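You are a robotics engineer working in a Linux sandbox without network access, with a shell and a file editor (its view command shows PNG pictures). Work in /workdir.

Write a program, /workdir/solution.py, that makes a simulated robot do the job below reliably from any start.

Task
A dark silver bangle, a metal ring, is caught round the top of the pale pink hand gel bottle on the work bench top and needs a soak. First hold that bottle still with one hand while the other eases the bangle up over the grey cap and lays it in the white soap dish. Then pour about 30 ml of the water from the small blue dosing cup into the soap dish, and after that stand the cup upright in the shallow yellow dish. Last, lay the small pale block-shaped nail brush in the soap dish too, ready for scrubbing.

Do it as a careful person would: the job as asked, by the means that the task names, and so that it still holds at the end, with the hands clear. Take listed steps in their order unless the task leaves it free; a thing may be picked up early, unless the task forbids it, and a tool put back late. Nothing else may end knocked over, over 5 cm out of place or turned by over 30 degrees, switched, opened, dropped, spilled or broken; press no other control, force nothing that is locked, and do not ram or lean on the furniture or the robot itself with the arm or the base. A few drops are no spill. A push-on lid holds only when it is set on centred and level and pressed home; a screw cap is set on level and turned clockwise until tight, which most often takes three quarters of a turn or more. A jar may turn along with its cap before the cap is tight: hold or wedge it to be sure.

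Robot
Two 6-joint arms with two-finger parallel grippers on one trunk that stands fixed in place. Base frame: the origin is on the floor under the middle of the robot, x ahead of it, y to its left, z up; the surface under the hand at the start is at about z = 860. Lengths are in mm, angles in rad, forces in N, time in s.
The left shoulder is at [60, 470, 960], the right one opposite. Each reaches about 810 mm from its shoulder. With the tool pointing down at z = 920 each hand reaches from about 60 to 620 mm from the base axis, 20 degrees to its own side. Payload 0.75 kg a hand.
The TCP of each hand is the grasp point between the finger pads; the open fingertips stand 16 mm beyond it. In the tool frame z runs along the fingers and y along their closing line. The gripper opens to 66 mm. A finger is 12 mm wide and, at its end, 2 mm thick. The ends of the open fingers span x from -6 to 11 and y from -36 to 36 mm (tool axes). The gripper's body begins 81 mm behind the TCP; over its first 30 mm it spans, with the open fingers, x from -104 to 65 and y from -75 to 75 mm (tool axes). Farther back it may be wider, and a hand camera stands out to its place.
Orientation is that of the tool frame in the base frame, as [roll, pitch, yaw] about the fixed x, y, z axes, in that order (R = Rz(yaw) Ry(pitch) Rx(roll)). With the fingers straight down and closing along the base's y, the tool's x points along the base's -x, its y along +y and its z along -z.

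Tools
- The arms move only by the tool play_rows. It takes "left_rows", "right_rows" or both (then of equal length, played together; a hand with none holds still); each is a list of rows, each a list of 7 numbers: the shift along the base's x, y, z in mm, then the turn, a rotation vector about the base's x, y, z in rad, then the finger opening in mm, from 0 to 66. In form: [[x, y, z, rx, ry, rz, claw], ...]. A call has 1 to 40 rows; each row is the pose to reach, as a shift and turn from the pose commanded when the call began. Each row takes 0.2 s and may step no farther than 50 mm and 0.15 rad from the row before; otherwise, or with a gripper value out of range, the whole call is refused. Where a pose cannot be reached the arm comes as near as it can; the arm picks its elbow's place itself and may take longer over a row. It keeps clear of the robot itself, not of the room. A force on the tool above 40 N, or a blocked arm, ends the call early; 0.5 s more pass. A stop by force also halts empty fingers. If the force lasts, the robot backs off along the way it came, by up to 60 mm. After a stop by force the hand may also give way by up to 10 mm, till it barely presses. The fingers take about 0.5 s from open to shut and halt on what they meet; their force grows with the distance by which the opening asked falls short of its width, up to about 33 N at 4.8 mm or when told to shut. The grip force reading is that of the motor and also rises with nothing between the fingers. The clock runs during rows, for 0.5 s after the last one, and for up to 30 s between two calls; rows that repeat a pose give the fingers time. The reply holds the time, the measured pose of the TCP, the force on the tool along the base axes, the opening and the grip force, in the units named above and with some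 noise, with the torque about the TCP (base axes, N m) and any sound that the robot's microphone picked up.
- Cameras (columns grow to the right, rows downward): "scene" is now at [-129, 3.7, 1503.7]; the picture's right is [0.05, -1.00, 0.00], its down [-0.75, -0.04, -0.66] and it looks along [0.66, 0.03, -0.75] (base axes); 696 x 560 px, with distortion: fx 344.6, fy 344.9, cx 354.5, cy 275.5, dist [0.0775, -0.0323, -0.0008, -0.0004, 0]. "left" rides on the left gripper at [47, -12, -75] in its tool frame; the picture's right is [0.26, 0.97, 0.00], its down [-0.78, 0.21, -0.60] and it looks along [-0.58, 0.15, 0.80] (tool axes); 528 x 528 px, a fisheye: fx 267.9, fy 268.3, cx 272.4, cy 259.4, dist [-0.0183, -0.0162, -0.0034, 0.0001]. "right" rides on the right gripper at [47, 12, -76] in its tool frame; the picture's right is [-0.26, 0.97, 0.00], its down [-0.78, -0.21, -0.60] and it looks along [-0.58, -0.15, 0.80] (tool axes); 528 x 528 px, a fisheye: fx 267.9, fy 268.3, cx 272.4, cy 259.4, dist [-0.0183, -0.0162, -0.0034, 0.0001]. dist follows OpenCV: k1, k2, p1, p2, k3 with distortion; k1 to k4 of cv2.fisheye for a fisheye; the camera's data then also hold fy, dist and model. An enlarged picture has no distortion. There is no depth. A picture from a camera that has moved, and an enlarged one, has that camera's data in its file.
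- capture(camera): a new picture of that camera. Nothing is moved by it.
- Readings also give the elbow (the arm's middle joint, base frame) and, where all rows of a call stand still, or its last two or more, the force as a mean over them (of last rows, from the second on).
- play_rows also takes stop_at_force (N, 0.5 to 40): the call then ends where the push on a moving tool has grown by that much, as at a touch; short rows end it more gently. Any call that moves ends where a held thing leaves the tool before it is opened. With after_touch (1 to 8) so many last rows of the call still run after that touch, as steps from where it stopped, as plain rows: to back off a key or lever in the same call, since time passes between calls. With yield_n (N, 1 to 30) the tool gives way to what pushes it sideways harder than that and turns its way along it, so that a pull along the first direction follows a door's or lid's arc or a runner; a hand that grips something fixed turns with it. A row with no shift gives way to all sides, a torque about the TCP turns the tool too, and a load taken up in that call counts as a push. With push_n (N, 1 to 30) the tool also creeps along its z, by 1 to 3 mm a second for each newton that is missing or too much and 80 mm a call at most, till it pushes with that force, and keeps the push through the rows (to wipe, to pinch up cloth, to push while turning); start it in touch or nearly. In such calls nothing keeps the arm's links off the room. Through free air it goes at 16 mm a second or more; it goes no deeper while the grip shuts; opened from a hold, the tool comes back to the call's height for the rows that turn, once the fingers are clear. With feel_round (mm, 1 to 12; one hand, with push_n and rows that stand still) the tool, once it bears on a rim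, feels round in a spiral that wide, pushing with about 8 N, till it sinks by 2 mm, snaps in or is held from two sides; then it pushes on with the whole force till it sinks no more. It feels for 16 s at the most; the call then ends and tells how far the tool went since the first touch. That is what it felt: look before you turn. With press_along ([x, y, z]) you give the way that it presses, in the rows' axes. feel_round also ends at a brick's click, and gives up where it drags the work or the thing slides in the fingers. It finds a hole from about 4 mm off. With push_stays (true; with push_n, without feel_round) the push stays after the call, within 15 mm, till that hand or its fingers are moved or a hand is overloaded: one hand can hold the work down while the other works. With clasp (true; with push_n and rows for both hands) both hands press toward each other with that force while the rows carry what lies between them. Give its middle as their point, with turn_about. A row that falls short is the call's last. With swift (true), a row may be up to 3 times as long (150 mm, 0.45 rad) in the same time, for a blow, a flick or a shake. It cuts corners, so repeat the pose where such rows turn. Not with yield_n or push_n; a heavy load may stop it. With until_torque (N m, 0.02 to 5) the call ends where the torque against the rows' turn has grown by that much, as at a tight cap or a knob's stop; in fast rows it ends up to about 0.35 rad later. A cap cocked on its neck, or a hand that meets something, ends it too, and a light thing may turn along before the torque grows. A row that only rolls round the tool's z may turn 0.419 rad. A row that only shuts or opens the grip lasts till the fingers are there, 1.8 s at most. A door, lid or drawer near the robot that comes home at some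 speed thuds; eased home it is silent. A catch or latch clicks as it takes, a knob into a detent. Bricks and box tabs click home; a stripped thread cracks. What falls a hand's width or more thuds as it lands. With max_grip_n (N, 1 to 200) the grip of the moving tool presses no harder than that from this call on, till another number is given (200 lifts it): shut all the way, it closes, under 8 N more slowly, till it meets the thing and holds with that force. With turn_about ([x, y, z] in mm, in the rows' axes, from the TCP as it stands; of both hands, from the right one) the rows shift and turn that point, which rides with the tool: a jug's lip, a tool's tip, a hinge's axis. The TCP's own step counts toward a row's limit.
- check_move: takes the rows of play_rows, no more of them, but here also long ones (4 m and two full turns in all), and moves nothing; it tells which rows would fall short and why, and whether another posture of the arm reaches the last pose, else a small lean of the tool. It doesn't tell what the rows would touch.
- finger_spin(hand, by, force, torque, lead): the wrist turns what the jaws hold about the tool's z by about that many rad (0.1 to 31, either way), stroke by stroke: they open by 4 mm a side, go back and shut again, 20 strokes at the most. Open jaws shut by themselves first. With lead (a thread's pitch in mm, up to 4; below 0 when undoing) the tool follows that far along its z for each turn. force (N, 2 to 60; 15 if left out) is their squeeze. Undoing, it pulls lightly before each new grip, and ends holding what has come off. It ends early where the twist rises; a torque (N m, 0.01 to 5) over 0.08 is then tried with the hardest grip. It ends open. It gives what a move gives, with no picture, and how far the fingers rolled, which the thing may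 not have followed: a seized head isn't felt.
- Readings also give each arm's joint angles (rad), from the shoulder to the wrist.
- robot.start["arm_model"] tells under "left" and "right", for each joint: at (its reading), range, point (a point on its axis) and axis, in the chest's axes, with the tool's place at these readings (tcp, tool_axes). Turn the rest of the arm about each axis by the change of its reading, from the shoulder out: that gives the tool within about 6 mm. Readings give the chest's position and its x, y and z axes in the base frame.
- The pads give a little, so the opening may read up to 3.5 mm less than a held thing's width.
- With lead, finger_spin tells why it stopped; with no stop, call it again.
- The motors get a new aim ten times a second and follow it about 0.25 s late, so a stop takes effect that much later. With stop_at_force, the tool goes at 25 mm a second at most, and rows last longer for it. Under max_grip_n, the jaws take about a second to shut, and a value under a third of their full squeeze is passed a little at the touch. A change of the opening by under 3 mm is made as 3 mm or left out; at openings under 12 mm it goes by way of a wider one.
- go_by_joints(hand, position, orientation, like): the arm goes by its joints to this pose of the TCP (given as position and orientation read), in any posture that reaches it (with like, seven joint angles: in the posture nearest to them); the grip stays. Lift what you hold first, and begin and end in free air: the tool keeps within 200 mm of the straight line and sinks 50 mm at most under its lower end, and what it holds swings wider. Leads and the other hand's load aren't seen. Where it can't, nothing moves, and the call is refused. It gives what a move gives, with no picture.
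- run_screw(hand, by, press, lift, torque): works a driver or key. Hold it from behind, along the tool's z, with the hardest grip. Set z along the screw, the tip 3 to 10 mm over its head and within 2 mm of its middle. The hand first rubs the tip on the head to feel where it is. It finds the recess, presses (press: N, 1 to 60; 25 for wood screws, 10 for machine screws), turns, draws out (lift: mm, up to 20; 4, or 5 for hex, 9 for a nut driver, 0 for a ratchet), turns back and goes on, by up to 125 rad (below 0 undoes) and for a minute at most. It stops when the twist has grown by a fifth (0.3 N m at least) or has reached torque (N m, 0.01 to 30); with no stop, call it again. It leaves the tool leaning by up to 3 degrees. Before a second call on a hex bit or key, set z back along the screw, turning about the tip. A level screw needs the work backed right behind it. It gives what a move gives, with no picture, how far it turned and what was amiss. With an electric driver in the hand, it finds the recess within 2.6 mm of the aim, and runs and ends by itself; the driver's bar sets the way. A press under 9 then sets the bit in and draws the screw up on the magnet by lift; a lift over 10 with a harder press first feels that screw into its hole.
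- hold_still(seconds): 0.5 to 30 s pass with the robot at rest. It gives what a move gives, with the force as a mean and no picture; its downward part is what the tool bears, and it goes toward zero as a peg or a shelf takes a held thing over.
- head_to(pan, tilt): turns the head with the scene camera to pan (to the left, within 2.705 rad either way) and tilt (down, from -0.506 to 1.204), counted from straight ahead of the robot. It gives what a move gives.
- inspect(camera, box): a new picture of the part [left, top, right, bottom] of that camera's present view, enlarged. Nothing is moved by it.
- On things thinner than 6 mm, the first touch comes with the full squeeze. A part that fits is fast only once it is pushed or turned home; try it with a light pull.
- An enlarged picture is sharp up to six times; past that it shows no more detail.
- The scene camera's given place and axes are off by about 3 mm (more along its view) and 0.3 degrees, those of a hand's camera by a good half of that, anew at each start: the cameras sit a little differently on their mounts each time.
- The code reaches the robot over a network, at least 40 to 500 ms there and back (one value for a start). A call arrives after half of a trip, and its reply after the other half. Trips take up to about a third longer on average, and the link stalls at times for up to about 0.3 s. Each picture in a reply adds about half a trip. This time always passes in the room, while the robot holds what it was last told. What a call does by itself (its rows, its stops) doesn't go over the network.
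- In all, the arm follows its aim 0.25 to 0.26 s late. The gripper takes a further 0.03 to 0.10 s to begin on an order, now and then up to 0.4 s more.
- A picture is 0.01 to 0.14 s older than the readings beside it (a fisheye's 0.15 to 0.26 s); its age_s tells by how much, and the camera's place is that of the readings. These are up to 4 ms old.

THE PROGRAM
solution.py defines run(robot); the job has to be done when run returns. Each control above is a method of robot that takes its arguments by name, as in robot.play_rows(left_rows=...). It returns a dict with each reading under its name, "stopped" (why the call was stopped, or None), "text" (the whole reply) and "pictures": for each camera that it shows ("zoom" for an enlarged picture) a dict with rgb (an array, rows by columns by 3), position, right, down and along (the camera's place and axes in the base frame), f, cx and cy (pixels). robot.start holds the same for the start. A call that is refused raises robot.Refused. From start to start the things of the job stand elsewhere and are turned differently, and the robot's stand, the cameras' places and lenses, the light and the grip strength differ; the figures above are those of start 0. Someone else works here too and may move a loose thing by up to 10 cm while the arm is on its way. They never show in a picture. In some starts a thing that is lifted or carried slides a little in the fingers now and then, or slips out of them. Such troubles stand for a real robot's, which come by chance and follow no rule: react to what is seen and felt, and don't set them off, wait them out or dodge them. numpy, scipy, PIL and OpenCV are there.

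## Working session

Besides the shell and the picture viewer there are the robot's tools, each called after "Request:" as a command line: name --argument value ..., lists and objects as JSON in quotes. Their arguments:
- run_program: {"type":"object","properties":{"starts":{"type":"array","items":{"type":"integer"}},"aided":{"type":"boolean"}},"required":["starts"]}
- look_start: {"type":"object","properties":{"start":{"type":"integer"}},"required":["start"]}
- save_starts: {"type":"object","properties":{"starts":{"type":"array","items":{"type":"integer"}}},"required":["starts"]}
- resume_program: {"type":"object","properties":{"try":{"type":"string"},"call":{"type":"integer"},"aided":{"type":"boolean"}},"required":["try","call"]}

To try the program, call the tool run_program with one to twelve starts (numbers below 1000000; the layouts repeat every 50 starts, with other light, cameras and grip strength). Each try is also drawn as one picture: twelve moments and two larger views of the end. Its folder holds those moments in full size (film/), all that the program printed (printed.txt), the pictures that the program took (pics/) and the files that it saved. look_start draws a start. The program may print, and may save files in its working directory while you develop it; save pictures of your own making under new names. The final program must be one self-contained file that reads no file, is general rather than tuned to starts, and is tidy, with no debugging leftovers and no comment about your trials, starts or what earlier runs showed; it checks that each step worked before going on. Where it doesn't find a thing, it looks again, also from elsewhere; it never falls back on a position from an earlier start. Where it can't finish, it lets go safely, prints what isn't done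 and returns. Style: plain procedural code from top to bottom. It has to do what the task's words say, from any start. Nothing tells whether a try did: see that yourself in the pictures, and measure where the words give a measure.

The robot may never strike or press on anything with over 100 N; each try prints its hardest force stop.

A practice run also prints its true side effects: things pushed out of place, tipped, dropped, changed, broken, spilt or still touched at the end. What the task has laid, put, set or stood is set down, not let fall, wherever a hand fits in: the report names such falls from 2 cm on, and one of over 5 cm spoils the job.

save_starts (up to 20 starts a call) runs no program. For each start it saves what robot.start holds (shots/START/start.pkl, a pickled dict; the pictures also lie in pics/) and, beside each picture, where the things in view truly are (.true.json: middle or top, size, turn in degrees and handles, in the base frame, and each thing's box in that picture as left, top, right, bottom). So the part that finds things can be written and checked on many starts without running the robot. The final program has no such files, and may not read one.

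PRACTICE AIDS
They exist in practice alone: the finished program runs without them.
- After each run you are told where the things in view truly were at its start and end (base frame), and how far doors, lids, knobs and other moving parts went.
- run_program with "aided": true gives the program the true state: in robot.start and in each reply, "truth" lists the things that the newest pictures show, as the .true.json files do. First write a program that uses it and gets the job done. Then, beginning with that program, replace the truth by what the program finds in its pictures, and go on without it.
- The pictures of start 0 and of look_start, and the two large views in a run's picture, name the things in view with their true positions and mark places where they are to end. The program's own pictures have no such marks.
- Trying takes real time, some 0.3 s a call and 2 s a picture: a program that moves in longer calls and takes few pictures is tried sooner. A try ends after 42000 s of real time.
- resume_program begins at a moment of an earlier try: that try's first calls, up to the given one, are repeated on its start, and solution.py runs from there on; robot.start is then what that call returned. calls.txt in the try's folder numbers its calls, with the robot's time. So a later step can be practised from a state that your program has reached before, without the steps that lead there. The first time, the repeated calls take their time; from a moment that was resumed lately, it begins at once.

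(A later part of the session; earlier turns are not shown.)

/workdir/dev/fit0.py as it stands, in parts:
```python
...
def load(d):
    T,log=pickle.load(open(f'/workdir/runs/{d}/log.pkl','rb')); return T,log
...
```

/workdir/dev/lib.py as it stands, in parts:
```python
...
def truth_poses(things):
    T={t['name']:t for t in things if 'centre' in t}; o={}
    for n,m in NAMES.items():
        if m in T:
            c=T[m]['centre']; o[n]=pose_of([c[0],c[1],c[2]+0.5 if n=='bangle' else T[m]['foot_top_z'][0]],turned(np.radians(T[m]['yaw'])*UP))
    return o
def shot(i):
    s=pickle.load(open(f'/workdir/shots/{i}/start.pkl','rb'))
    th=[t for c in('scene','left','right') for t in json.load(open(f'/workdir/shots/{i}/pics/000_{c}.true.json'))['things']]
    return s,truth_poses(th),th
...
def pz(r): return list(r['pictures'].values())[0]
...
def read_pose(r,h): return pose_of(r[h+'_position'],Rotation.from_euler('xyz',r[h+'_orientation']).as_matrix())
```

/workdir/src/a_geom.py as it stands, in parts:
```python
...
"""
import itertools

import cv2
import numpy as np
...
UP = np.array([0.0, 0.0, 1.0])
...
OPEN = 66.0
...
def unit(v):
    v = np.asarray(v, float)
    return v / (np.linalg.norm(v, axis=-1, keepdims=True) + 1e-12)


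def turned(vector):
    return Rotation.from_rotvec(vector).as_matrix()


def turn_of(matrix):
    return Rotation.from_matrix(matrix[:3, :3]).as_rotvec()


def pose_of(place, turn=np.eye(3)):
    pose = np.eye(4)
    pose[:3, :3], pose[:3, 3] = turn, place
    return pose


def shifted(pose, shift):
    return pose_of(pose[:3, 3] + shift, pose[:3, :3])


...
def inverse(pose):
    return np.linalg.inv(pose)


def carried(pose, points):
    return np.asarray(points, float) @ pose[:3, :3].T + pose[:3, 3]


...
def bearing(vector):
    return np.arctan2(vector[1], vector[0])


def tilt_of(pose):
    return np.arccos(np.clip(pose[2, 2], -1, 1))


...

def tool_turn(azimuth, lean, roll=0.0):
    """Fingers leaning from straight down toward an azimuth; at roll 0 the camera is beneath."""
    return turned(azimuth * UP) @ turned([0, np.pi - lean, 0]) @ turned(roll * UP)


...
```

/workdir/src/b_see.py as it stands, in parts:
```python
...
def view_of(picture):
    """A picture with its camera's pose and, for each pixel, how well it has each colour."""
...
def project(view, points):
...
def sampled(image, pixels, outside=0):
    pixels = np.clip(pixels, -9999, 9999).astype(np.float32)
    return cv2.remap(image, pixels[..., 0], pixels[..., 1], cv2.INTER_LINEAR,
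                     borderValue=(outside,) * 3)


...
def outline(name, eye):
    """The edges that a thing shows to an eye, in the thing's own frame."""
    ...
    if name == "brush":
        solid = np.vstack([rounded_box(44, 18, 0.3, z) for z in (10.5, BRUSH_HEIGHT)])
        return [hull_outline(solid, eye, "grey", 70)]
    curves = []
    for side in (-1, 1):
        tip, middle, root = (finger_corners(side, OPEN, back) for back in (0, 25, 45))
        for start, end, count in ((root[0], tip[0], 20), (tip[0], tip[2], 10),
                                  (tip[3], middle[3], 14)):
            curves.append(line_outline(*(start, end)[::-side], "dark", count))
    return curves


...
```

View /workdir/view/a.png

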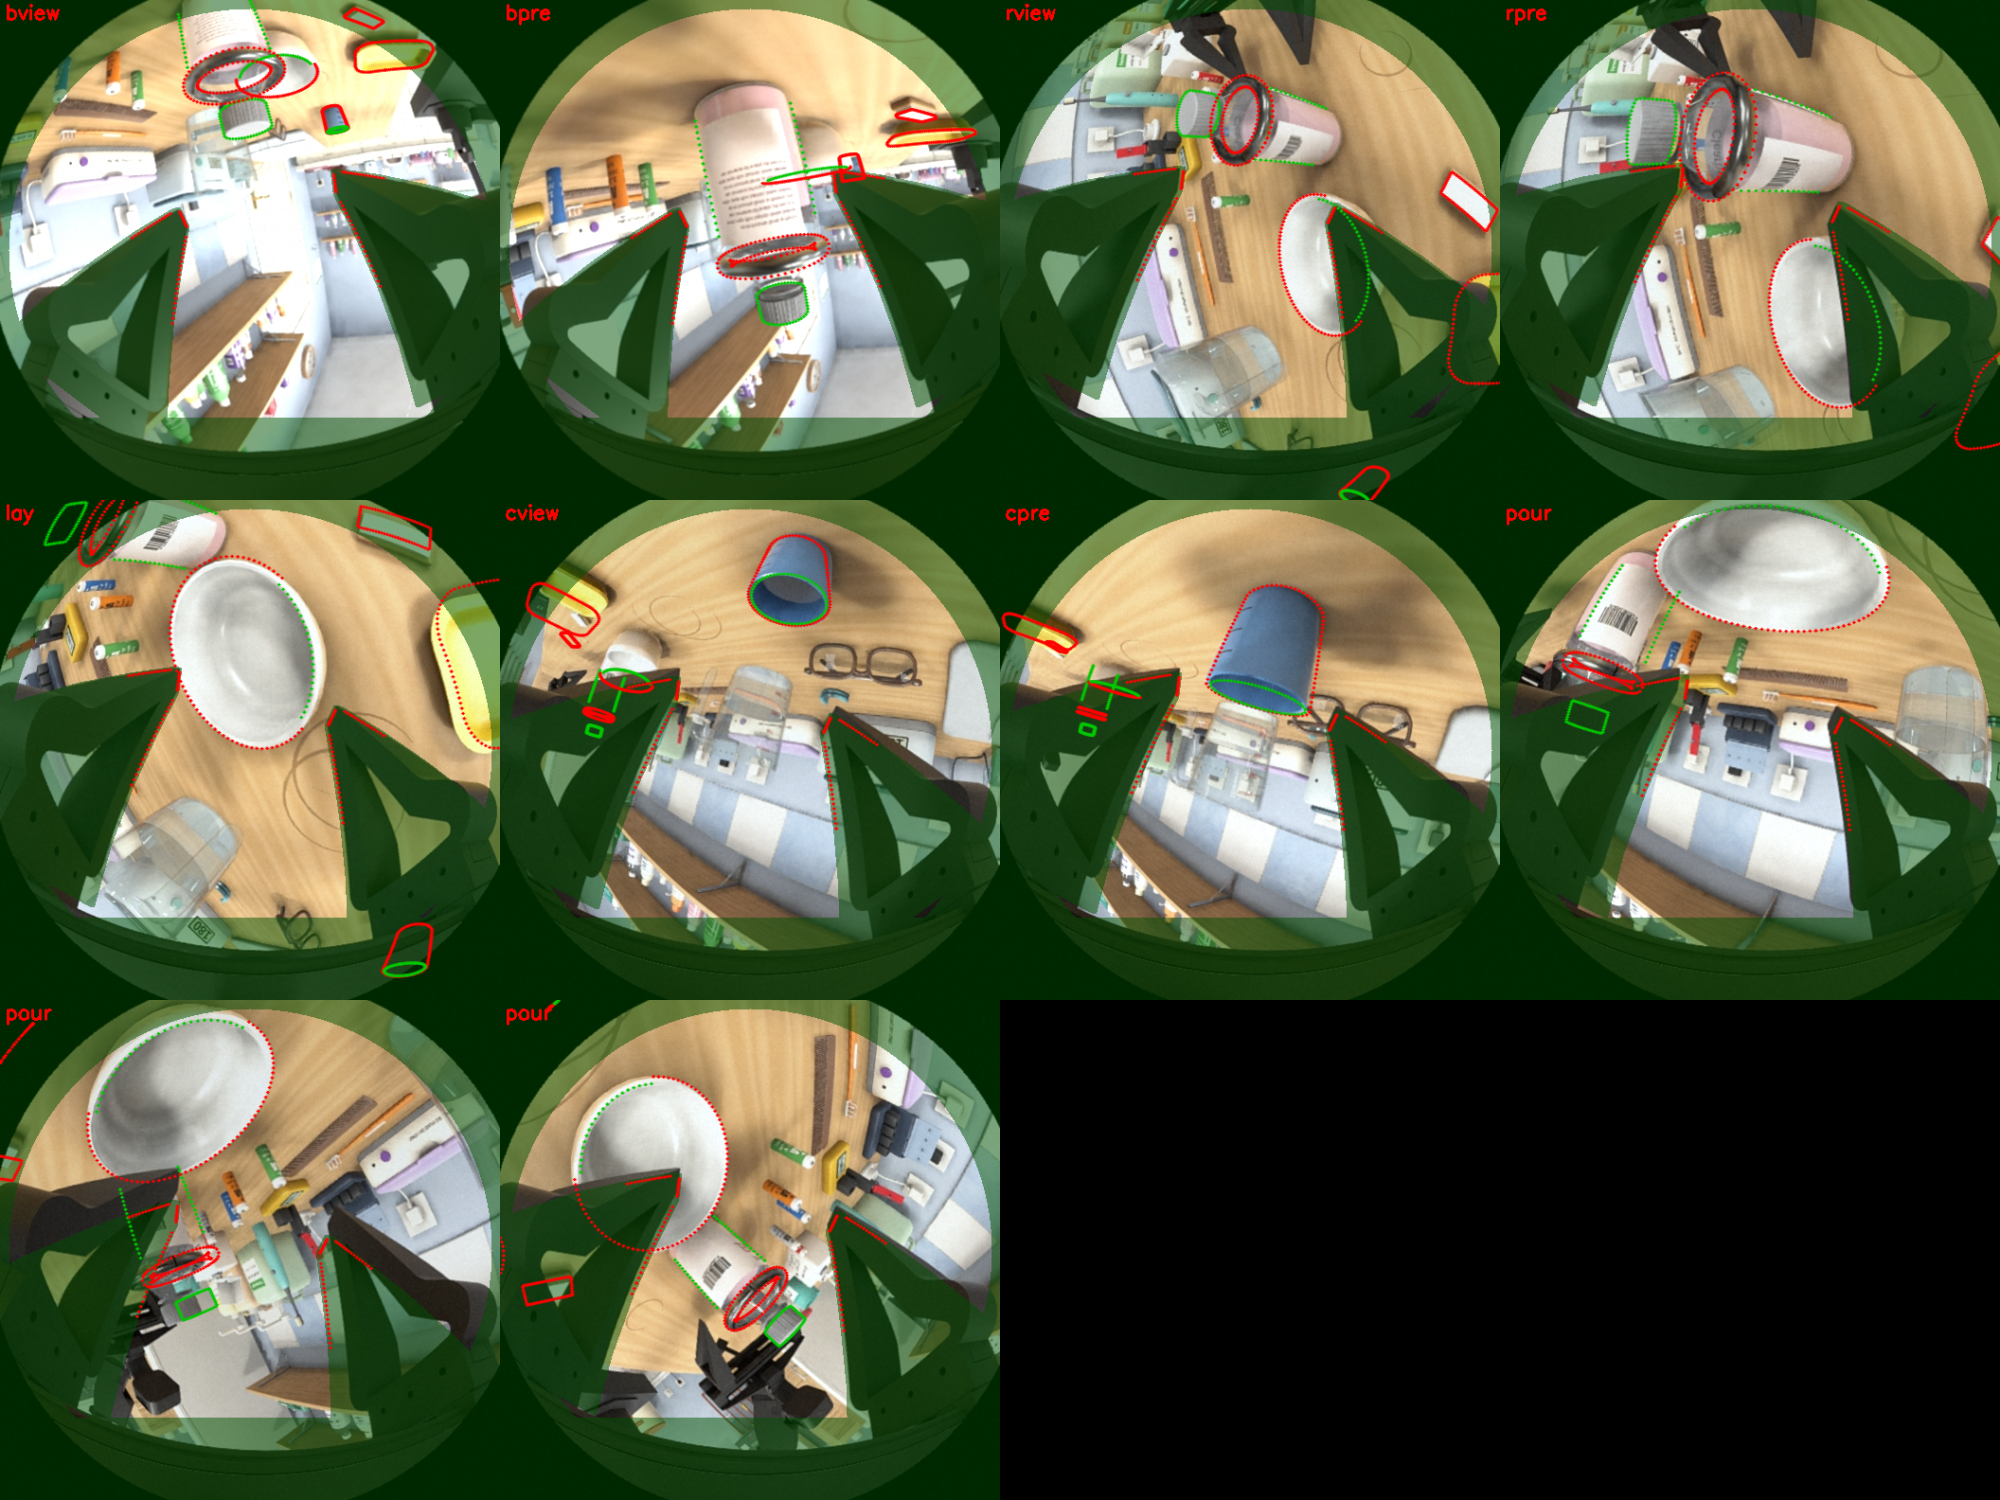

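```bash
cd /workdir && sed -i 's/(start, end)\[::-side\]/(start, end)[::side]/' src/b_see.py && cat > dev/pol.py <<'EOF'
import sys; sys.path.insert(0,'dev')
from lib import *
st,T,log=pickle.load(open(f'runs/007_start1/log.pkl','rb'))
P=truth_poses(T.values())
tag,h,rd,r=log[1]; v=view_of(pz(r))
def pol(v,n,pose,d):
    for Pts,Tn,c in outline(n,carried(inverse(pose),v['pose'][:3,3])):
        if not c: continue
        a=project(v,carried(pose,Pts)); t=unit(project(v,carried(pose,Pts+.1*Tn))-a); nrm=np.stack([t[:,1],-t[:,0]],1)
        print(n,c,sampled(v['colour'][c],(a-d*nrm)[None]).mean().round(2),sampled(v['colour'][c],(a+d*nrm)[None]).mean().round(2))
pol(v,'bangle',P['bangle'],7)
tag,h,rd,r=log[6]; pol(view_of(pz(r)),'fingers',read_pose(rd,h),6)
EOF
python dev/pol.py;  python dev/err7.py 1 2 11 13 | cut -c1-175
```

```text
bangle dark 0.19 0.16
bangle dark 0.25 0.36
fingers dark 0.59 0.01
fingers dark 0.88 0.0
fingers dark 0.95 0.0
fingers dark 1.0 0.0
fingers dark 1.0 0.0
fingers dark 1.0 0.0
1 bview r cal [ 0.4 -0.4  2.7] 1.00 | 0.68 dp [ 1.6  0.8 -2.4] dr [-0.2  1.  -0.3] tool dp [ 1.6 -1.3  2.1] dr [-0.1  0.5  0.9] dq [ 0.1  0.5 -0.4 -0.5 -0.1  1.2]
1 bpre  r cal [-0.4 -0.4  2.1] 0.97 | 0.58 dp [-2.1 -2.9 -2.3] dr [-0.2  0.7 -0.3] tool dp [ 3.5  1.1 -2. ] dr [-0.   0.4  0.6] dq [-0.3 -0.2  0.6 -0.3 -0.   0.4]
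1 rview l cal [ 2.4 -0.9  0.4] 0.94 | 0.75 dp [ 1.7 -1.3 -3.1] dr [0.6 0.6 1.6] tool dp [-0.3  1.4  3.5] dr [-0.9 -1.3 -0.8] dq [ 0.4  1.  -1.6 -1.4  2.1  2.1]
1 rpre  l cal [ 2.3 -1.4  0.1] 0.97 | 0.81 dp [ 2.  -2.3 -3.1] dr [0.5 0.4 1.9] tool dp [0.1 0.9 4.2] dr [-0.6 -1.6 -0.9] dq [ 0.5  1.3 -2.1 -2.6  2.4  3.5]
1 lay   l cal [ 2.1 -1.6 -0.5] 1.00 | 0.74 dp [ 1.8 -1.5 -1.2] dr [1.5 2.7 2.2] tool dp [-0.2 -1.4  2.2] dr [-2.9 -0.4 -2.3] dq [ 0.1  1.9 -3.9 -0.6  5.   2.9]
1 cview l cal [ 2.3 -2.1  0.4] 0.99 | 0.67 dp [-0.9 -4.1 -3.5] dr [ 0.2  1.6 -0.3] tool dp [ 0.9 -3.2  4.3] dr [ 1.   1.2 -0.6] dq [ 0.5  0.9 -0.9 -1.8  1.   2.5]
1 cpre  l cal [ 1.2 -2.6 -0.1] 1.00 | 0.67 dp [  1.4 -10.   -1.9] dr [-0.4  1.9 -0.4] tool dp [-4.2 -5.4  7.6] dr [ 1.4  0.9 -1. ] dq [ 1.   1.4 -2.  -4.   0.8  5.6]
1 pour  l cal [ 0.7 -2.3  0.2] 0.94 | 0.72 dp [ 4.6 -0.2 -2.6] dr [0.  0.8 0.7] tool dp [-0.6  2.2  4.8] dr [-0.3  0.7 -0.7] dq [-0.4  0.9 -1.4  1.7  0.8 -1.2]
1 pour  l cal [ 0.9 -2.7 -0.6] 1.00 | 0.75 dp [ 4.8  0.4 -3.4] dr [-0.4  0.6  0.5] tool dp [2.2 1.6 5.3] dr [ 0.3  0.1 -0.8] dq [-0.5  0.8 -0.8  1.1 -0.2 -0.5]
1 pour  l cal [ 0.4 -1.2 -0.4] 0.99 | 0.68 dp [ 4.1  0.4 -2.8] dr [-0.4  0.3  0.9] tool dp [ 2.4 -0.   4.3] dr [ 0.1  0.4 -0.9] dq [-0.3  0.7 -0.7 -0.1  0.1  0.8]
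2 bview r cal [-0.6 -1.5  1.6] 0.97 | 0.32 dp [ 9.1 -6.4 -0.5] dr [-1.   1.8  1.7] tool dp [  1.9 -10.6  -2.9] dr [-2.1  1.5  0.6] dq [-1.6  2.5 -3.7 -3.4  3.4  2.6]
2 bpre  r cal [-1.3 -1.4  1.1] 0.99 | 0.40 dp [ 4.1 -2.1  6.5] dr [-0.9  2.9  0.9] tool dp [-5.5 -4.6 -3.5] dr [-1.9  1.8  1.8] dq [-0.6 -0.3 -3.  -6.2  0.7  7.9]
2 rview l cal [ 1.1 -2.4 -2.8] 1.00 | 0.78 dp [-1.5 -2.5  6. ] dr [-2.1  2.2  1.8] tool dp [ 2.7 -5.6 -2.6] dr [ 0.2  0.2 -3.5] dq [ 0.2  0.  -1.1  0.7  0.8  2.8]
2 rpre  l cal [ 1.2 -2.1 -2.5] 1.00 | 0.83 dp [ 0.5 -0.4 -0.6] dr [-2.2  2.   0.2] tool dp [-0.2  0.2  0.8] dr [ 0.5  1.3 -2.6] dq [-0.5 -0.2  0.8  2.6 -1.8  0.1]
2 lay   l cal [ 0.8 -2.6 -3. ] 1.00 | 0.88 dp [ 0.8 -1.8  0.7] dr [-1.4  2.4  4. ] tool dp [ 0.7 -1.9  0.4] dr [-0.7  0.2 -4.8] dq [ 0.   0.5 -1.2  0.3  1.4  4.5]
2 cview l cal [ 1.2 -3.1 -2.1] 0.94 | 0.45 dp [2.5 3.8 4. ] dr [-1.1  2.   0.1] tool dp [-1.4  3.8 -4.5] dr [ 1.5 -0.2 -1.8] dq [-2.3  0.2 -0.9  1.6  3.4 -0.8]
2 cpre  l cal [ 1.  -3.3 -2.2] 0.99 | 0.54 dp [ 3.   5.8 -1.4] dr [-1.   2.2 -0.2] tool dp [ 3.6  5.2 -2. ] dr [ 1.7  0.1 -1.7] dq [-2.9  0.7 -0.4 -1.1  3.7  0.7]
2 pour  l cal [ 0.9 -3.3 -2. ] 0.93 | 0.51 dp [-2.9 -1.5 -0.2] dr [-0.7  3.4  0.7] tool dp [ 1.3 -2.7 -1.3] dr [ 0.8  2.7 -2.2] dq [-0.3  0.  -1.5 10.7  1.2 -8.4]
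2 pour  l cal [ 0.9 -3.3 -2.7] 0.99 | 0.42 dp [ 0.9 -8.7 -3.3] dr [-1.   2.4  1.6] tool dp [-5.9 -4.   6. ] dr [ 1.3  1.  -2.6] dq [ 0.5  1.7 -2.7  5.   1.7 -2. ]
2 pour  l cal [ 0.5 -3.2 -2.6] 0.99 | 0.37 dp [-5.7 -6.9  3.4] dr [1.2 1.3 2.5] tool dp [-8.8  1.6 -3.5] dr [ 1.8  2.2 -1.3] dq [ 2.1  0.8 -2.8  2.3  5.5  0. ]
11 bview r cal [ 1.4 -0.2  1.3] 0.91 | 0.65 dp [-3.   3.3  1.3] dr [-2.1 -1.1  1.5] tool dp [-2.2  3.8  1.5] dr [-0.6  1.7 -2.1] dq [ 1.1 -0.3 -1.1 -3.2 -0.3  1.4]
11 bpre  r cal [0.8 0.5 1.3] 0.98 | 0.38 dp [ 0.9  5.3 -5.4] dr [ 0.7 -4.   1.2] tool dp [2.4 0.7 7.2] dr [ 0.6 -1.9 -3.7] dq [ 0.7  1.9  0.7  5.6  1.  -9.2]
11 rview l cal [ 0.7  2.  -0.9] 1.00 | 0.38 dp [-2.5  1.  -6.8] dr [-5.  -3.2  2.1] tool dp [1.4 7.  1.6] dr [ 5.9 -1.5 -1.6] dq [  1.3  -0.8   6.  -24.7  -6.5  26.5]
11 rpre  l cal [ 0.3  1.1 -1.2] 0.99 | 0.80 dp [-12.3  -6.    2.8] dr [-1.9  0.2 -1.1] tool dp [13.4 -1.  -3.5] dr [ 1.4  1.6 -0.5] dq [ 1.1 -0.5  1.1 -4.4 -1.9  5.4]
11 lay   l cal [ 0.5  1.2 -1.2] 1.00 | 0.68 dp [-3.6 -5.3  3.5] dr [-2.3 -0.6  0.3] tool dp [ 5.8 -4.1 -1.6] dr [ 2.3  0.4 -0.6] dq [ 0.6 -0.7  1.2  0.3 -2.8  0.9]
11 cview l cal [-0.3  1.  -0.8] 1.00 | 0.71 dp [1.5 2.9 5.7] dr [-0.5 -1.5  2. ] tool dp [-3.1  2.7 -5.1] dr [-2.2 -1.2 -0.6] dq [ 0.4 -1.7  0.7 -0.7 -2.1  1.9]
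11 cpre  l cal [-0.1  1.  -0.8] 0.99 | 0.67 dp [ 0.1  4.  -3.7] dr [ 1.2 -0.3  3. ] tool dp [ 5.   2.2 -0.1] dr [-2.8  0.8 -1.3] dq [ 1.6 -0.8  1.1  0.6 -4.2  1.7]
11 pour  l cal [-1.   0.6 -1.3] 0.89 | 0.73 dp [-13.8  -4.5   0.5] dr [-1.3 -0.7  3. ] tool dp [  4.2 -12.5  -6. ] dr [-2.1 -1.4 -2.3] dq [  3.   -0.1   0.9 -10.3   2.5  13.8]
11 pour  l cal [-0.8  1.7 -1.1] 0.93 | 0.56 dp [-12.3  -8.9  -0.2] dr [-3.2 -0.8  5.1] tool dp [-10.1 -11.   -2.5] dr [-3.9  0.4 -4.7] dq [  3.5   0.6   0.6 -14.6   2.1  20.5]
11 pour  l cal [-1.1  1.8 -1.5] 1.00 | 0.49 dp [-10.1  -6.1  -2.2] dr [-3.8 -0.5  1.9] tool dp [-11.3  -3.7  -1.3] dr [-2.9 -0.1 -3.2] dq [  1.8  -0.2   2.3 -10.1  -2.2  14.2]
13 bview r cal [ 0.7 -0.   1.8] 0.99 | 0.62 dp [ 0.8 -1.1 -2.6] dr [-0.9  0.2 -1.5] tool dp [ 2.7 -1.1  0.4] dr [1.4 0.9 0.6] dq [ 0.3 -0.6  0.7 -0.6 -1.9  0.9]
13 bpre  r cal [-0.1  0.2  1.8] 0.98 | 0.51 dp [-3.5 -4.3 -7. ] dr [-0.4 -1.6 -0.8] tool dp [ 8.6  2.  -1.6] dr [ 1.4 -0.1 -1.1] dq [-0.3 -0.2  2.3  2.4 -1.  -4.3]
13 rview l cal [ 1.  -1.6  0.8] 1.00 | 0.77 dp [ 9.8  7.9 -3.5] dr [-0.4  4.2  2.9] tool dp [-12.5   2.7   2.7] dr [-2.6 -0.5 -4.4] dq [-1.3  0.7 -2.   4.   3.2  0. ]
13 rpre  l cal [ 0.6 -1.4  1.3] 0.95 | 0.77 dp [ 8.7  6.  -3.4] dr [-0.3  4.5  3.4] tool dp [-10.5   2.2   2.9] dr [-2.7 -0.9 -4.9] dq [-0.9  1.5 -3.8  3.2  4.7  1.2]
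13 lay   l cal [ 1.  -1.2  1.6] 1.00 | 0.59 dp [ 7.7  9.1 -6.6] dr [-2.4  3.9  0.2] tool dp [-11.7   5.6   4.3] dr [-0.5  3.7 -2.6] dq [-2.6 -0.2  1.5  6.3 -0.9 -3.3]
13 cview l cal [ 2.7 -0.   1.9] 0.98 | 0.36 dp [ 2.5 -4.8 -0.9] dr [-0.8  2.6  0.1] tool dp [-2.8 -1.3  4.5] dr [ 1.6  1.1 -1.9] dq [ 0.1  1.4 -2.  -1.5  2.2  3.4]
13 cpre  l cal [ 1.5 -0.1  1.4] 1.00 | 0.64 dp [ 3.2 -3.3  2.3] dr [-3.6  3.2  2.2] tool dp [-4.8  0.1  1.9] dr [ 1.6 -0.5 -5.1] dq [-0.6  0.8 -1.2 -0.1  2.2  4.9]
13 pour  l cal [ 1.7 -0.4  2.4] 0.99 | 0.77 dp [11.5 10.8 -6.9] dr [-2.7  3.4 -2.3] tool dp [ 3.5 15.5  6.5] dr [ 4.4  1.2 -1.9] dq [-3.2 -1.4  3.4  9.4 -4.9 -7.2]
13 pour  l cal [ 2.4 -0.7  1.4] 0.99 | 0.57 dp [ 8.8  9.4 -7.7] dr [-3.3  1.9 -3.3] tool dp [13.   4.2  6.2] dr [ 2.8 -4.1 -0.9] dq [-3.  -2.6  6.5  7.1 -8.  -5.5]
13 pour  l cal [ 2.6 -1.2  1.6] 1.00 | 0.56 dp [ 6.6  7.7 -4.8] dr [-1.4  1.6 -0.6] tool dp [10.  -3.3  3.8] dr [ 0.4 -1.8 -1.2] dq [-1.7 -1.1  2.7  3.5 -2.8 -2.1]
```

```bash
cd /workdir && cat > dev/reach.py <<'EOF'
import sys; sys.path.insert(0,'dev')
from lib import *
L=np.array([60,470]);R=np.array([60,-470]); allP={}
for i in range(50):
    s,P,th=shot(i); allP[i]=(P,th)
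    g=lambda n:P[n][:2,3] if n in P else np.array([np.nan]*2)
    d=lambda a,b:np.linalg.norm(a-b)
    yaw=lambda n:np.degrees(bearing(P[n][:,0]))%180 if n in P else np.nan
    print('%2d'%i,'B',g('bottle'),'S',g('soap dish'),'%3.0f'%yaw('soap dish'),'L%.0f R%.0f'%(d(g('soap dish'),L),d(g('soap dish'),R)),'SB%.0f'%d(g('soap dish'),g('bottle')),'C',g('cup'),'CS%.0f CY%.0f'%(d(g('cup'),g('soap dish')),d(g('cup'),g('yellow dish'))),'Y',g('yellow dish'),'Br',g('brush'),'%3.0f'%yaw('brush'),'BB%.0f BS%.0f'%(d(g('brush'),g('bottle')),d(g('brush'),g('soap dish'))))
pickle.dump(allP,open('dev/layouts.pkl','wb'))
EOF
python dev/reach.py | sed 's/\. / /g; s/\.\]/]/g'
```

```text
 0 B [ 440 -150] S [391  39] 170 L543 R607 SB195 C [464 169] CS149 CY134 Y [331 188] Br [325 -62]  22 BB145 BS121
 1 B [ 490 -150] S [490  20]  90 L622 R652 SB170 C [465 212] CS194 CY181 Y [366  61] Br [ 348 -123]  25 BB145 BS202
 2 B [ 440 -200] S [444  87]  88 L542 R677 SB287 C [329 177] CS146 CY167 Y [291  14] Br [ 326 -247]  88 BB123 BS354
 3 B [ 490 -150] S [490  20]  90 L622 R652 SB170 C [520 252] CS234 CY212 Y [377  95] Br [ 392 -164]  80 BB99 BS208
 4 B [ 440 -200] S [440 -30]  90 L628 R581 SB170 C [469 185] CS217 CY163 Y [307 199] Br [309 -47]  28 BB201 BS132
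 5 B [ 440 -150] S [360  39]  22 L525 R591 SB205 C [456 210] CS196 CY115 Y [341 206] Br [ 348 -109]  83 BB101 BS148
 6 B [ 440 -200] S [509 -83] 179 L712 R593 SB136 C [457 193] CS281 CY174 Y [315  93] Br [274 -38]  60 BB232 BS239
 7 B [ 440 -150] S [440  20]  90 L589 R620 SB170 C [428 256] CS236 CY138 Y [306 191] Br [279 -91] 156 BB171 BS196
 8 B [ 490 -100] S [529   8] 170 L658 R670 SB115 C [519 335] CS327 CY172 Y [398 213] Br [ 420 -123]  36 BB74 BS170
 9 B [ 440 -200] S [424 -61]  85 L644 R548 SB140 C [431 178] CS239 CY123 Y [321 123] Br [ 310 -103] 146 BB162 BS121
10 B [ 490 -100] S [461  65] 178 L570 R669 SB168 C [509 310] CS250 CY180 Y [344 238] Br [ 334 -137]  74 BB160 BS239
11 B [ 390 -150] S [368 -18]  22 L577 R547 SB134 C [337 224] CS244 CY111 Y [275 132] Br [258 -46]  58 BB168 BS114
12 B [ 440 -150] S [437   7]  95 L597 R608 SB157 C [463 161] CS156 CY129 Y [334 159] Br [307  44] 152 BB235 BS135
13 B [ 490 -200] S [488 -82]  89 L698 R578 SB118 C [462 237] CS320 CY281 Y [332 -12] Br [ 369 -109] 134 BB151 BS122
14 B [ 490 -150] S [424 -21]  75 L611 R578 SB145 C [471  93] CS123 CY158 Y [439 248] Br [540 -77]  40 BB88 BS129
15 B [ 440 -200] S [440 -30]  90 L628 R581 SB170 C [454 223] CS253 CY263 Y [306   5] Br [ 301 -163]  90 BB144 BS192
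16 B [ 490 -150] S [490  20]  90 L622 R652 SB170 C [489 166] CS146 CY145 Y [353 116] Br [ 322 -154]   4 BB168 BS242
17 B [ 440 -150] S [435 -17]  89 L615 R588 SB133 C [456 197] CS215 CY177 Y [322  81] Br [ 337 -113] 154 BB109 BS137
18 B [ 490 -150] S [490  20]  90 L622 R652 SB170 C [485 133] CS113 CY163 Y [327  95] Br [346 -28]   0 BB189 BS152
19 B [ 490 -200] S [482 -67]  77 L683 R584 SB133 C [463 220] CS288 CY134 Y [413  96] Br [ 318 -175] 178 BB174 BS196
20 B [ 440 -100] S [426  73] 170 L540 R655 SB174 C [357 309] CS246 CY139 Y [440 198] Br [261 -58]  63 BB184 BS211
21 B [ 490 -150] S [435 -14] 165 L612 R590 SB147 C [457 255] CS270 CY144 Y [406 120] Br [ 429 -170]  87 BB64 BS156
22 B [ 440 -100] S [440  70]  90 L552 R660 SB170 C [406 274] CS207 CY128 Y [307 193] Br [281  36]  64 BB209 BS163
23 B [ 440 -200] S [513 -86]   2 L717 R594 SB135 C [422 126] CS231 CY105 Y [318 112] Br [ 350 -101]  88 BB134 BS164
24 B [ 490 -100] S [490  70]  90 L587 R690 SB170 C [512 305] CS236 CY104 Y [410 283] Br [384  81] 117 BB210 BS107
25 B [ 390 -150] S [394  89]  88 L507 R651 SB239 C [326 225] CS152 CY239 Y [268  -7] Br [ 243 -163] 163 BB148 BS294
26 B [ 490 -100] S [483  49] 179 L597 R670 SB149 C [436 265] CS221 CY130 Y [367 155] Br [ 339 -115] 130 BB152 BS218
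27 B [ 390 -100] S [458   6] 169 L611 R620 SB126 C [410 304] CS302 CY211 Y [241 178] Br [309  58] 106 BB178 BS158
28 B [ 440 -100] S [488   7] 176 L631 R641 SB117 C [397 232] CS243 CY116 Y [291 278] Br [305 -84] 169 BB136 BS204
29 B [ 440 -100] S [342  93]  11 L471 R630 SB216 C [477 276] CS227 CY126 Y [359 233] Br [ 366 -136]   9 BB82 BS230
30 B [ 390 -200] S [382 -83]  77 L640 R503 SB117 C [351 189] CS274 CY153 Y [266  62] Br [239 -89]  11 BB187 BS143
31 B [ 440 -100] S [440  70]  90 L552 R660 SB170 C [431 318] CS248 CY187 Y [297 187] Br [366  68]  92 BB184 BS74
32 B [ 390 -150] S [397 -41] 171 L612 R546 SB109 C [374 185] CS227 CY148 Y [260  90] Br [ 319 -131] 170 BB73 BS119
33 B [ 440 -150] S [440  20]  90 L589 R620 SB170 C [358 185] CS184 CY126 Y [333  61] Br [301 -73] 142 BB159 BS167
34 B [ 390 -150] S [390  20]  90 L558 R591 SB170 C [300  55] CS97 CY127 Y [273 179] Br [272 -31]  48 BB168 BS129
35 B [ 440 -200] S [440 -30]  90 L628 R581 SB170 C [437 148] CS178 CY165 Y [308  45] Br [ 322 -120] 170 BB143 BS148
36 B [ 390 -100] S [377  61]  79 L517 R618 SB162 C [422 315] CS258 CY225 Y [243 179] Br [264  48]   0 BB194 BS114
37 B [ 440 -200] S [471 -99]   9 L702 R554 SB106 C [476 198] CS297 CY245 Y [306  22] Br [ 311 -132]  15 BB146 BS163
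38 B [ 490 -150] S [457  30]  86 L593 R638 SB183 C [508 261] CS237 CY129 Y [379 265] Br [397 -86] 126 BB113 BS131
39 B [ 490 -150] S [490  20]  90 L622 R652 SB170 C [503 186] CS167 CY212 Y [340  50] Br [ 422 -114]  40 BB77 BS150
40 B [ 490 -200] S [442 -16]  90 L618 R593 SB190 C [502 172] CS197 CY173 Y [334 130] Br [ 537 -118]   8 BB95 BS139
41 B [ 440 -150] S [433 -12]  90 L609 R591 SB138 C [447 238] CS250 CY171 Y [315 129] Br [ 331 -157] 170 BB109 BS177
42 B [ 440 -100] S [468   1]  89 L622 R623 SB105 C [394 323] CS330 CY156 Y [294 203] Br [322  57]  58 BB196 BS156
43 B [ 390 -150] S [361  86] 164 L488 R632 SB238 C [408 244] CS165 CY151 Y [258 229] Br [221 -13]  87 BB218 BS171
44 B [ 390 -100] S [402  -3]   6 L584 R579 SB98 C [373 221] CS226 CY129 Y [282 129] Br [ 322 -130]  14 BB74 BS150
45 B [ 440 -100] S [440  56]  91 L562 R649 SB156 C [465 299] CS244 CY138 Y [343 234] Br [354  31]  32 BB157 BS90
46 B [ 390 -200] S [392 -55]  93 L621 R531 SB145 C [365 129] CS186 CY184 Y [249 -14] Br [ 292 -181] 123 BB100 BS161
47 B [ 490 -100] S [490  70]  90 L587 R690 SB170 C [511 263] CS194 CY270 Y [333  60] Br [401 -41]  28 BB107 BS142
48 B [ 390 -100] S [395  84]  91 L511 R647 SB184 C [404 318] CS234 CY188 Y [240 226] Br [226  52] 123 BB224 BS172
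49 B [ 390 -150] S [332  31] 133 L516 R570 SB190 C [391 273] CS249 CY187 Y [234 171] Br [ 240 -175]   6 BB152 BS226
```

```bash
cd /workdir && python - <<'EOF'
import sys; sys.path.insert(0,'dev')
from lib import *
T,log=pickle.load(open('runs/006_start0/log.pkl','rb'))
for i,e in enumerate(log): print(i,[x if isinstance(x,str) else type(x).__name__ for x in e])
EOF
ls runs/00[456]*/pics runs/007_start1/pics runs/007_start1/film | head -120 | tr '\n' ' '
```

```text
0 ['scene', 'dict']
1 ['hand gel bottle', 'dict']
2 ['soap dish', 'dict']
3 ['dosing cup', 'dict']
4 ['coin dish', 'dict']
5 ['nail brush', 'dict']
6 ['bside', 'dict', 'dict']
7 ['cside', 'dict', 'dict']
8 ['fing', 'dict']
9 ['fing', 'dict']
10 ['soap', 'dict', 'dict']
11 ['fingers', 'dict', 'dict']
12 ['fingers', 'dict', 'dict']
13 ['fingers', 'dict', 'dict']
14 ['fingers', 'dict', 'dict']
15 ['fingers', 'dict', 'dict']
16 ['fingers', 'dict', 'dict']
runs/004_start0/pics: 000_left.json 000_left.png 000_right.json 000_right.png 000_scene.json 000_scene.png 003_scene.json 003_scene.png 004_zoom.json 004_zoom.png 005_zoom.json 005_zoom.png 006_zoom.json 006_zoom.png 007_zoom.json 007_zoom.png 008_zoom.json 008_zoom.png  runs/005_start0/pics: 000_left.json 000_left.png 000_right.json 000_right.png 000_scene.json 000_scene.png 002_left.json 002_left.png 003_right.json 003_right.png 004_zoom.json 004_zoom.png 005_zoom.json 005_zoom.png 006_zoom.json 006_zoom.png 009_zoom.json 009_zoom.png 010_zoom.json 010_zoom.png 011_right.json 011_right.png 013_zoom.json 013_zoom.png 015_zoom.json 015_zoom.png 016_left.json 016_left.png 017_scene.json 017_scene.png  runs/006_start0/pics: 000_left.json 000_left.png 000_right.json 000_right.png 000_scene.json 000_scene.png 003_scene.json 003_scene.png 004_zoom.json 004_zoom.png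 005_zoom.json 005_zoom.png 006_zoom.json 006_zoom.png 007_zoom.json 007_zoom.png 008_zoom.json 008_zoom.png 012_right.json 012_right.png 013_zoom.json 013_zoom.png 014_left.json 014_left.png 015_zoom.json 015_zoom.png 016_zoom.json 016_zoom.png 017_zoom.json 017_zoom.png 021_left.json 021_left.png 022_zoom.json 022_zoom.png 026_left.json 026_left.png 027_zoom.json 027_zoom.png 028_right.json 028_right.png 029_zoom.json 029_zoom.png 032_left.json 032_left.png 033_zoom.json 033_zoom.png 035_right.json 035_right.png 036_zoom.json 036_zoom.png 039_left.json 039_left.png 040_zoom.json 040_zoom.png 041_right.json 041_right.png 042_zoom.json 042_zoom.png  runs/006_start4/pics: 000_left.json 000_left.png 000_right.json 000_right.png 000_scene.json 000_scene.png 003_scene.json 
```

```bash
cd /workdir && python - <<'EOF'
import re
s=open('src/a_geom.py').read()
s=s.replace("""    return Rotation.from_rotvec(vector).as_matrix()""","""    return cv2.Rodrigues(np.array(vector, float))[0]""")
s=s.replace("import itertools\n","import itertools\nfrom types import SimpleNamespace\n")
s=s.replace('''def tool_turn(''','''def between(a, b, share):
    turn = turned(share * turn_of(b[:3, :3] @ a[:3, :3].T))
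    return pose_of(a[:3, 3] + share * (b[:3, 3] - a[:3, 3]), turn @ a[:3, :3])


def step_between(a, b):
    """The shift and the turn, about the base axes, that lead from one pose to another."""
    return np.r_[b[:3, 3] - a[:3, 3], turn_of(b[:3, :3] @ a[:3, :3].T)]


def stepped(pose, step):
    return pose_of(pose[:3, 3] + step[:3], turned(step[3:]) @ pose[:3, :3])


def tool_turn(''')
open('src/a_geom.py','w').write(s)
EOF
cat > src/c_arm.py <<'EOF'
# ---------------------------------------------------------------- arms

SHOULDERS = {"left": np.array([60.0, 470.0, 960.0]), "right": np.array([60.0, -470.0, 960.0])}
UPPER_ARM, KINK, FOREARM, WRIST_TO_TCP = 305.9, 0.197, 300.0, 200.0
FRICTION = np.array([0.006, 0.028, 0.016, 0.004, 0.007, 0.004])


def tool_at(side, joints):
    waist, shoulder, elbow, twist, bend, roll = joints
    plane = turned(-waist * UP)
    upper, fore = (plane @ turned([0, shoulder + angle, 0]) for angle in (KINK, elbow))
    turn = fore @ turned(-twist * UP) @ turned([0, bend, 0]) @ turned(-roll * UP)
    return pose_of(SHOULDERS[side] + UPPER_ARM * upper[:, 2] + FOREARM * fore[:, 2]
                   + WRIST_TO_TCP * turn[:, 2], turn)


def wrist_of(side, pose):
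    return pose[:3, 3] - WRIST_TO_TCP * pose[:3, 2] - SHOULDERS[side]


def joints_at(side, pose):
    wrist = wrist_of(side, pose)
    fold = np.arccos(np.clip((wrist @ wrist - UPPER_ARM ** 2 - FOREARM ** 2)
                             / (2 * UPPER_ARM * FOREARM), -1, 0.995))
    upper = (np.arctan2(np.hypot(*wrist[:2]), wrist[2])
             - np.arctan2(FOREARM * np.sin(fold), UPPER_ARM + FOREARM * np.cos(fold)))
    turn = (turned(bearing(wrist) * UP) @ turned([0, upper + fold, 0])).T @ pose[:3, :3]
    return np.array([-bearing(wrist), upper - KINK, fold + KINK, -bearing(turn[:, 2]),
                     tilt_of(turn), np.arctan2(-turn[2, 1], -turn[2, 0])])


def new_arm(robot, side):
    """An arm's state. error is the step from where the tool is read to where it is seen to be,
    slack how far each joint's aim has been pushed into its friction."""
    arm = SimpleNamespace(robot=robot, side=side, claw=OPEN, error=np.zeros(6),
                          slack=np.zeros(6), load=None)
    take_readings(arm, robot.start)
    return arm


def take_readings(arm, reply):
    turn = Rotation.from_euler("xyz", reply[arm.side + "_orientation"]).as_matrix()
    arm.read = pose_of(reply[arm.side + "_position"], turn)
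    arm.width = reply[arm.side + "_width"]


def tool_of(arm):
    return stepped(arm.read, arm.error)


def play(arm, steps, **options):
    rows = [[*map(float, step), float(arm.claw)] for step in steps]
    reply = arm.robot.play_rows(**{arm.side + "_rows": rows}, **options)
    take_readings(arm, reply)
    return reply["stopped"]


def move(arm, goal, speed=30.0, **options):
    """A smooth, straight move. Each joint is aimed ahead by its friction, so that one that turns
    back does not stick. Returns why the move was stopped, or None."""
    start, goal = arm.read, stepped(goal, -arm.error)
    step = step_between(start, goal)
    length = max(np.linalg.norm(step[:3]), 350 * np.linalg.norm(step[3:]))
    count = int(1.3 * length / speed) + 2
    if count > 36:
        halfway = stepped(between(start, goal, 0.5), arm.error)
        return (move(arm, halfway, speed, **options)
                or move(arm, stepped(goal, arm.error), speed, **options))
    joints = joints_at(arm.side, start)
    aim = tool_at(arm.side, joints + arm.slack)
    steps = [np.zeros(6)]
    for share in np.linspace(0, 1, count + 1)[1:]:
        eased = share - 0.3 * np.sin(2 * np.pi * share) / (2 * np.pi)
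        joints, before = joints_at(arm.side, between(start, goal, eased)), joints
        arm.slack = np.clip(arm.slack + 8 * (joints - before), -FRICTION / 2, FRICTION / 2)
        step = step_between(aim, tool_at(arm.side, joints + arm.slack))
        change = step - steps[-1]
        parts = int(max(np.linalg.norm(change[:3]) / 48, np.linalg.norm(change[3:]) / 0.14)) + 1
        steps += list(np.linspace(steps[-1], step, parts + 1)[1:])
    return play(arm, steps[1:] + [steps[-1]], **options)
EOF
cat > dev/explore5.py <<'EOF'
import pickle
def run(robot):
    A={s:new_arm(robot,s) for s in('left','right')}; log=[]; pics=[]
    def settle(tag,a,goal,n=4):
        out=[]
        for k in range(n):
            q0=joints_at(a.side,a.read); s0=a.slack.copy()
            st=move(a,goal)
            if st: print('STOP',st)
            e=step_between(goal,a.read); out.append('%.1f'%np.linalg.norm(e[:3]))
            log.append((tag,a.side,k,q0,joints_at(a.side,goal),joints_at(a.side,a.read),s0,a.slack.copy(),e))
        print(tag,*out,end=' | ')
    L,R=A['left'],A['right']
    for a,s in((L,1),(R,-1)): move(a,pose_of([300,s*480,1150],tool_turn(0,0)))
    robot.head_to(pan=0.05,tilt=0.85)
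    pics.append(('scene',robot.capture(camera='scene')['pictures'],None))
    for tag,a,az,lean,roll,p in(('ringfar',L,-1.0,62,1.57,[465,-165,1060]),('ring',L,-0.9,58,1.57,[400,-100,1060]),('cup',L,-0.9,48,0,[430,200,1020]),('yel',L,-0.5,48,0,[290,150,1000]),('bottle',R,1.25,64,0,[440,-220,1060])):
        T=tool_turn(az,np.radians(lean),roll); g=pose_of(p,T)
        if a is R: move(L,pose_of([300,480,1150],tool_turn(0,0)))
        move(a,shifted(g,40*UP))
        settle(tag,a,shifted(g,-40*T[:,2]))
        settle('in',a,shifted(g,-10*T[:,2]+[2,-3,4]))
        settle('in',a,g)
        settle('back',a,shifted(g,-2*T[:,2]))
        settle('up',a,shifted(g,55*UP)); print()
    sc=view_of(pics[0][1]['scene'])
    for az,lean,roll,p in((1.57,70,0,[330,-40,1130]),(1.57,70,-0.95,[330,-40,1130]),(1.57,70,0.62,[330,-40,1130])):
        move(R,pose_of(p,tool_turn(az,np.radians(lean),roll))); play(R,[np.zeros(6)]*2)
        u,v=project(sc,carried(R.read,[0,0,-110]))[0]
        pics.append(('side',robot.inspect(camera='scene',box=[int(u-140),int(v-112),int(u+140),int(v+112)])['pictures'],R.read))
    pickle.dump((log,pics),open('log.pkl','wb'))
EOF
cat src/a_geom.py src/b_see.py src/c_arm.py dev/explore5.py > solution.py
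python - <<'EOF'
import sys; sys.path.insert(0,'dev')
from lib import *
for i in range(0,50,7):
    s,_,_=shot(i)
    for h in('left','right'):
        p=read_pose(s,h); q=joints_at(h,p); print(i,h,1000*(q-np.array(s[h+'_joint angles'])[[0,1,3,4,5,6]]),step_between(p,tool_at(h,q)).round(3).max(), s['chest position'])
EOF
```

```text
0 left [ 1.29 -1.21  0.14 -1.72  0.47  1.31] 0.0 [0.0, -0.1, 960.1]
0 right [-2105.32     0.1     -1.82    -1.82     1.72 -2103.64] -0.0 [0.0, -0.1, 960.1]
7 left [ 0.32 -0.45  1.47 -0.15 -0.48 -0.46] -0.0 [0.1, -0.2, 960.1]
7 right [-2097.85    -2.29     2.3     -0.04    -1.48 -2094.25] 0.0 [0.1, -0.2, 960.1]
14 left [ 1.54 -0.06 -0.29 -0.93  1.63  1.65] 0.0 [-0.0, 0.0, 959.8]
14 right [1543.      0.22   -0.21    3.92   -1.03 1541.43] 0.0 [-0.0, 0.0, 959.8]
21 left [ 0.78 -1.73  0.02 -2.06  0.72  0.54] 0.0 [0.0, 0.2, 960.0]
21 right [1571.21   -0.8     2.08   -0.42   -2.33 1570.25] -0.0 [0.0, 0.2, 960.0]
28 left [-0.18 -0.11 -0.13 -0.29  1.91  1.14] -0.0 [0.1, 0.0, 959.9]
28 right [-2097.5     -0.11     0.37    -0.03    -0.73 -2091.89] 0.0 [0.1, 0.0, 959.9]
35 left [ 0.11 -1.16  1.1  -0.9  -0.66  0.21] -0.0 [-0.0, 0.1, 960.0]
35 right [-1724.87    -1.51     0.97     0.29     0.21 -1720.19] 0.0 [-0.0, 0.1, 960.0]
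42 left [-0.   -1.47  2.25 -0.43 -2.92  2.3 ] -0.0 [0.0, 0.0, 959.7]
42 right [-2121.67     1.64    -3.47     0.03     2.83 -2120.21] 0.0 [0.0, 0.0, 959.7]
49 left [ 0.26 -0.27 -1.35  0.03  1.15  1.84] -0.0 [-0.0, 0.0, 959.9]
49 right [-2081.83    -0.1     -1.11     3.81     1.73 -2077.82] -0.0 [-0.0, 0.0, 959.9]
```

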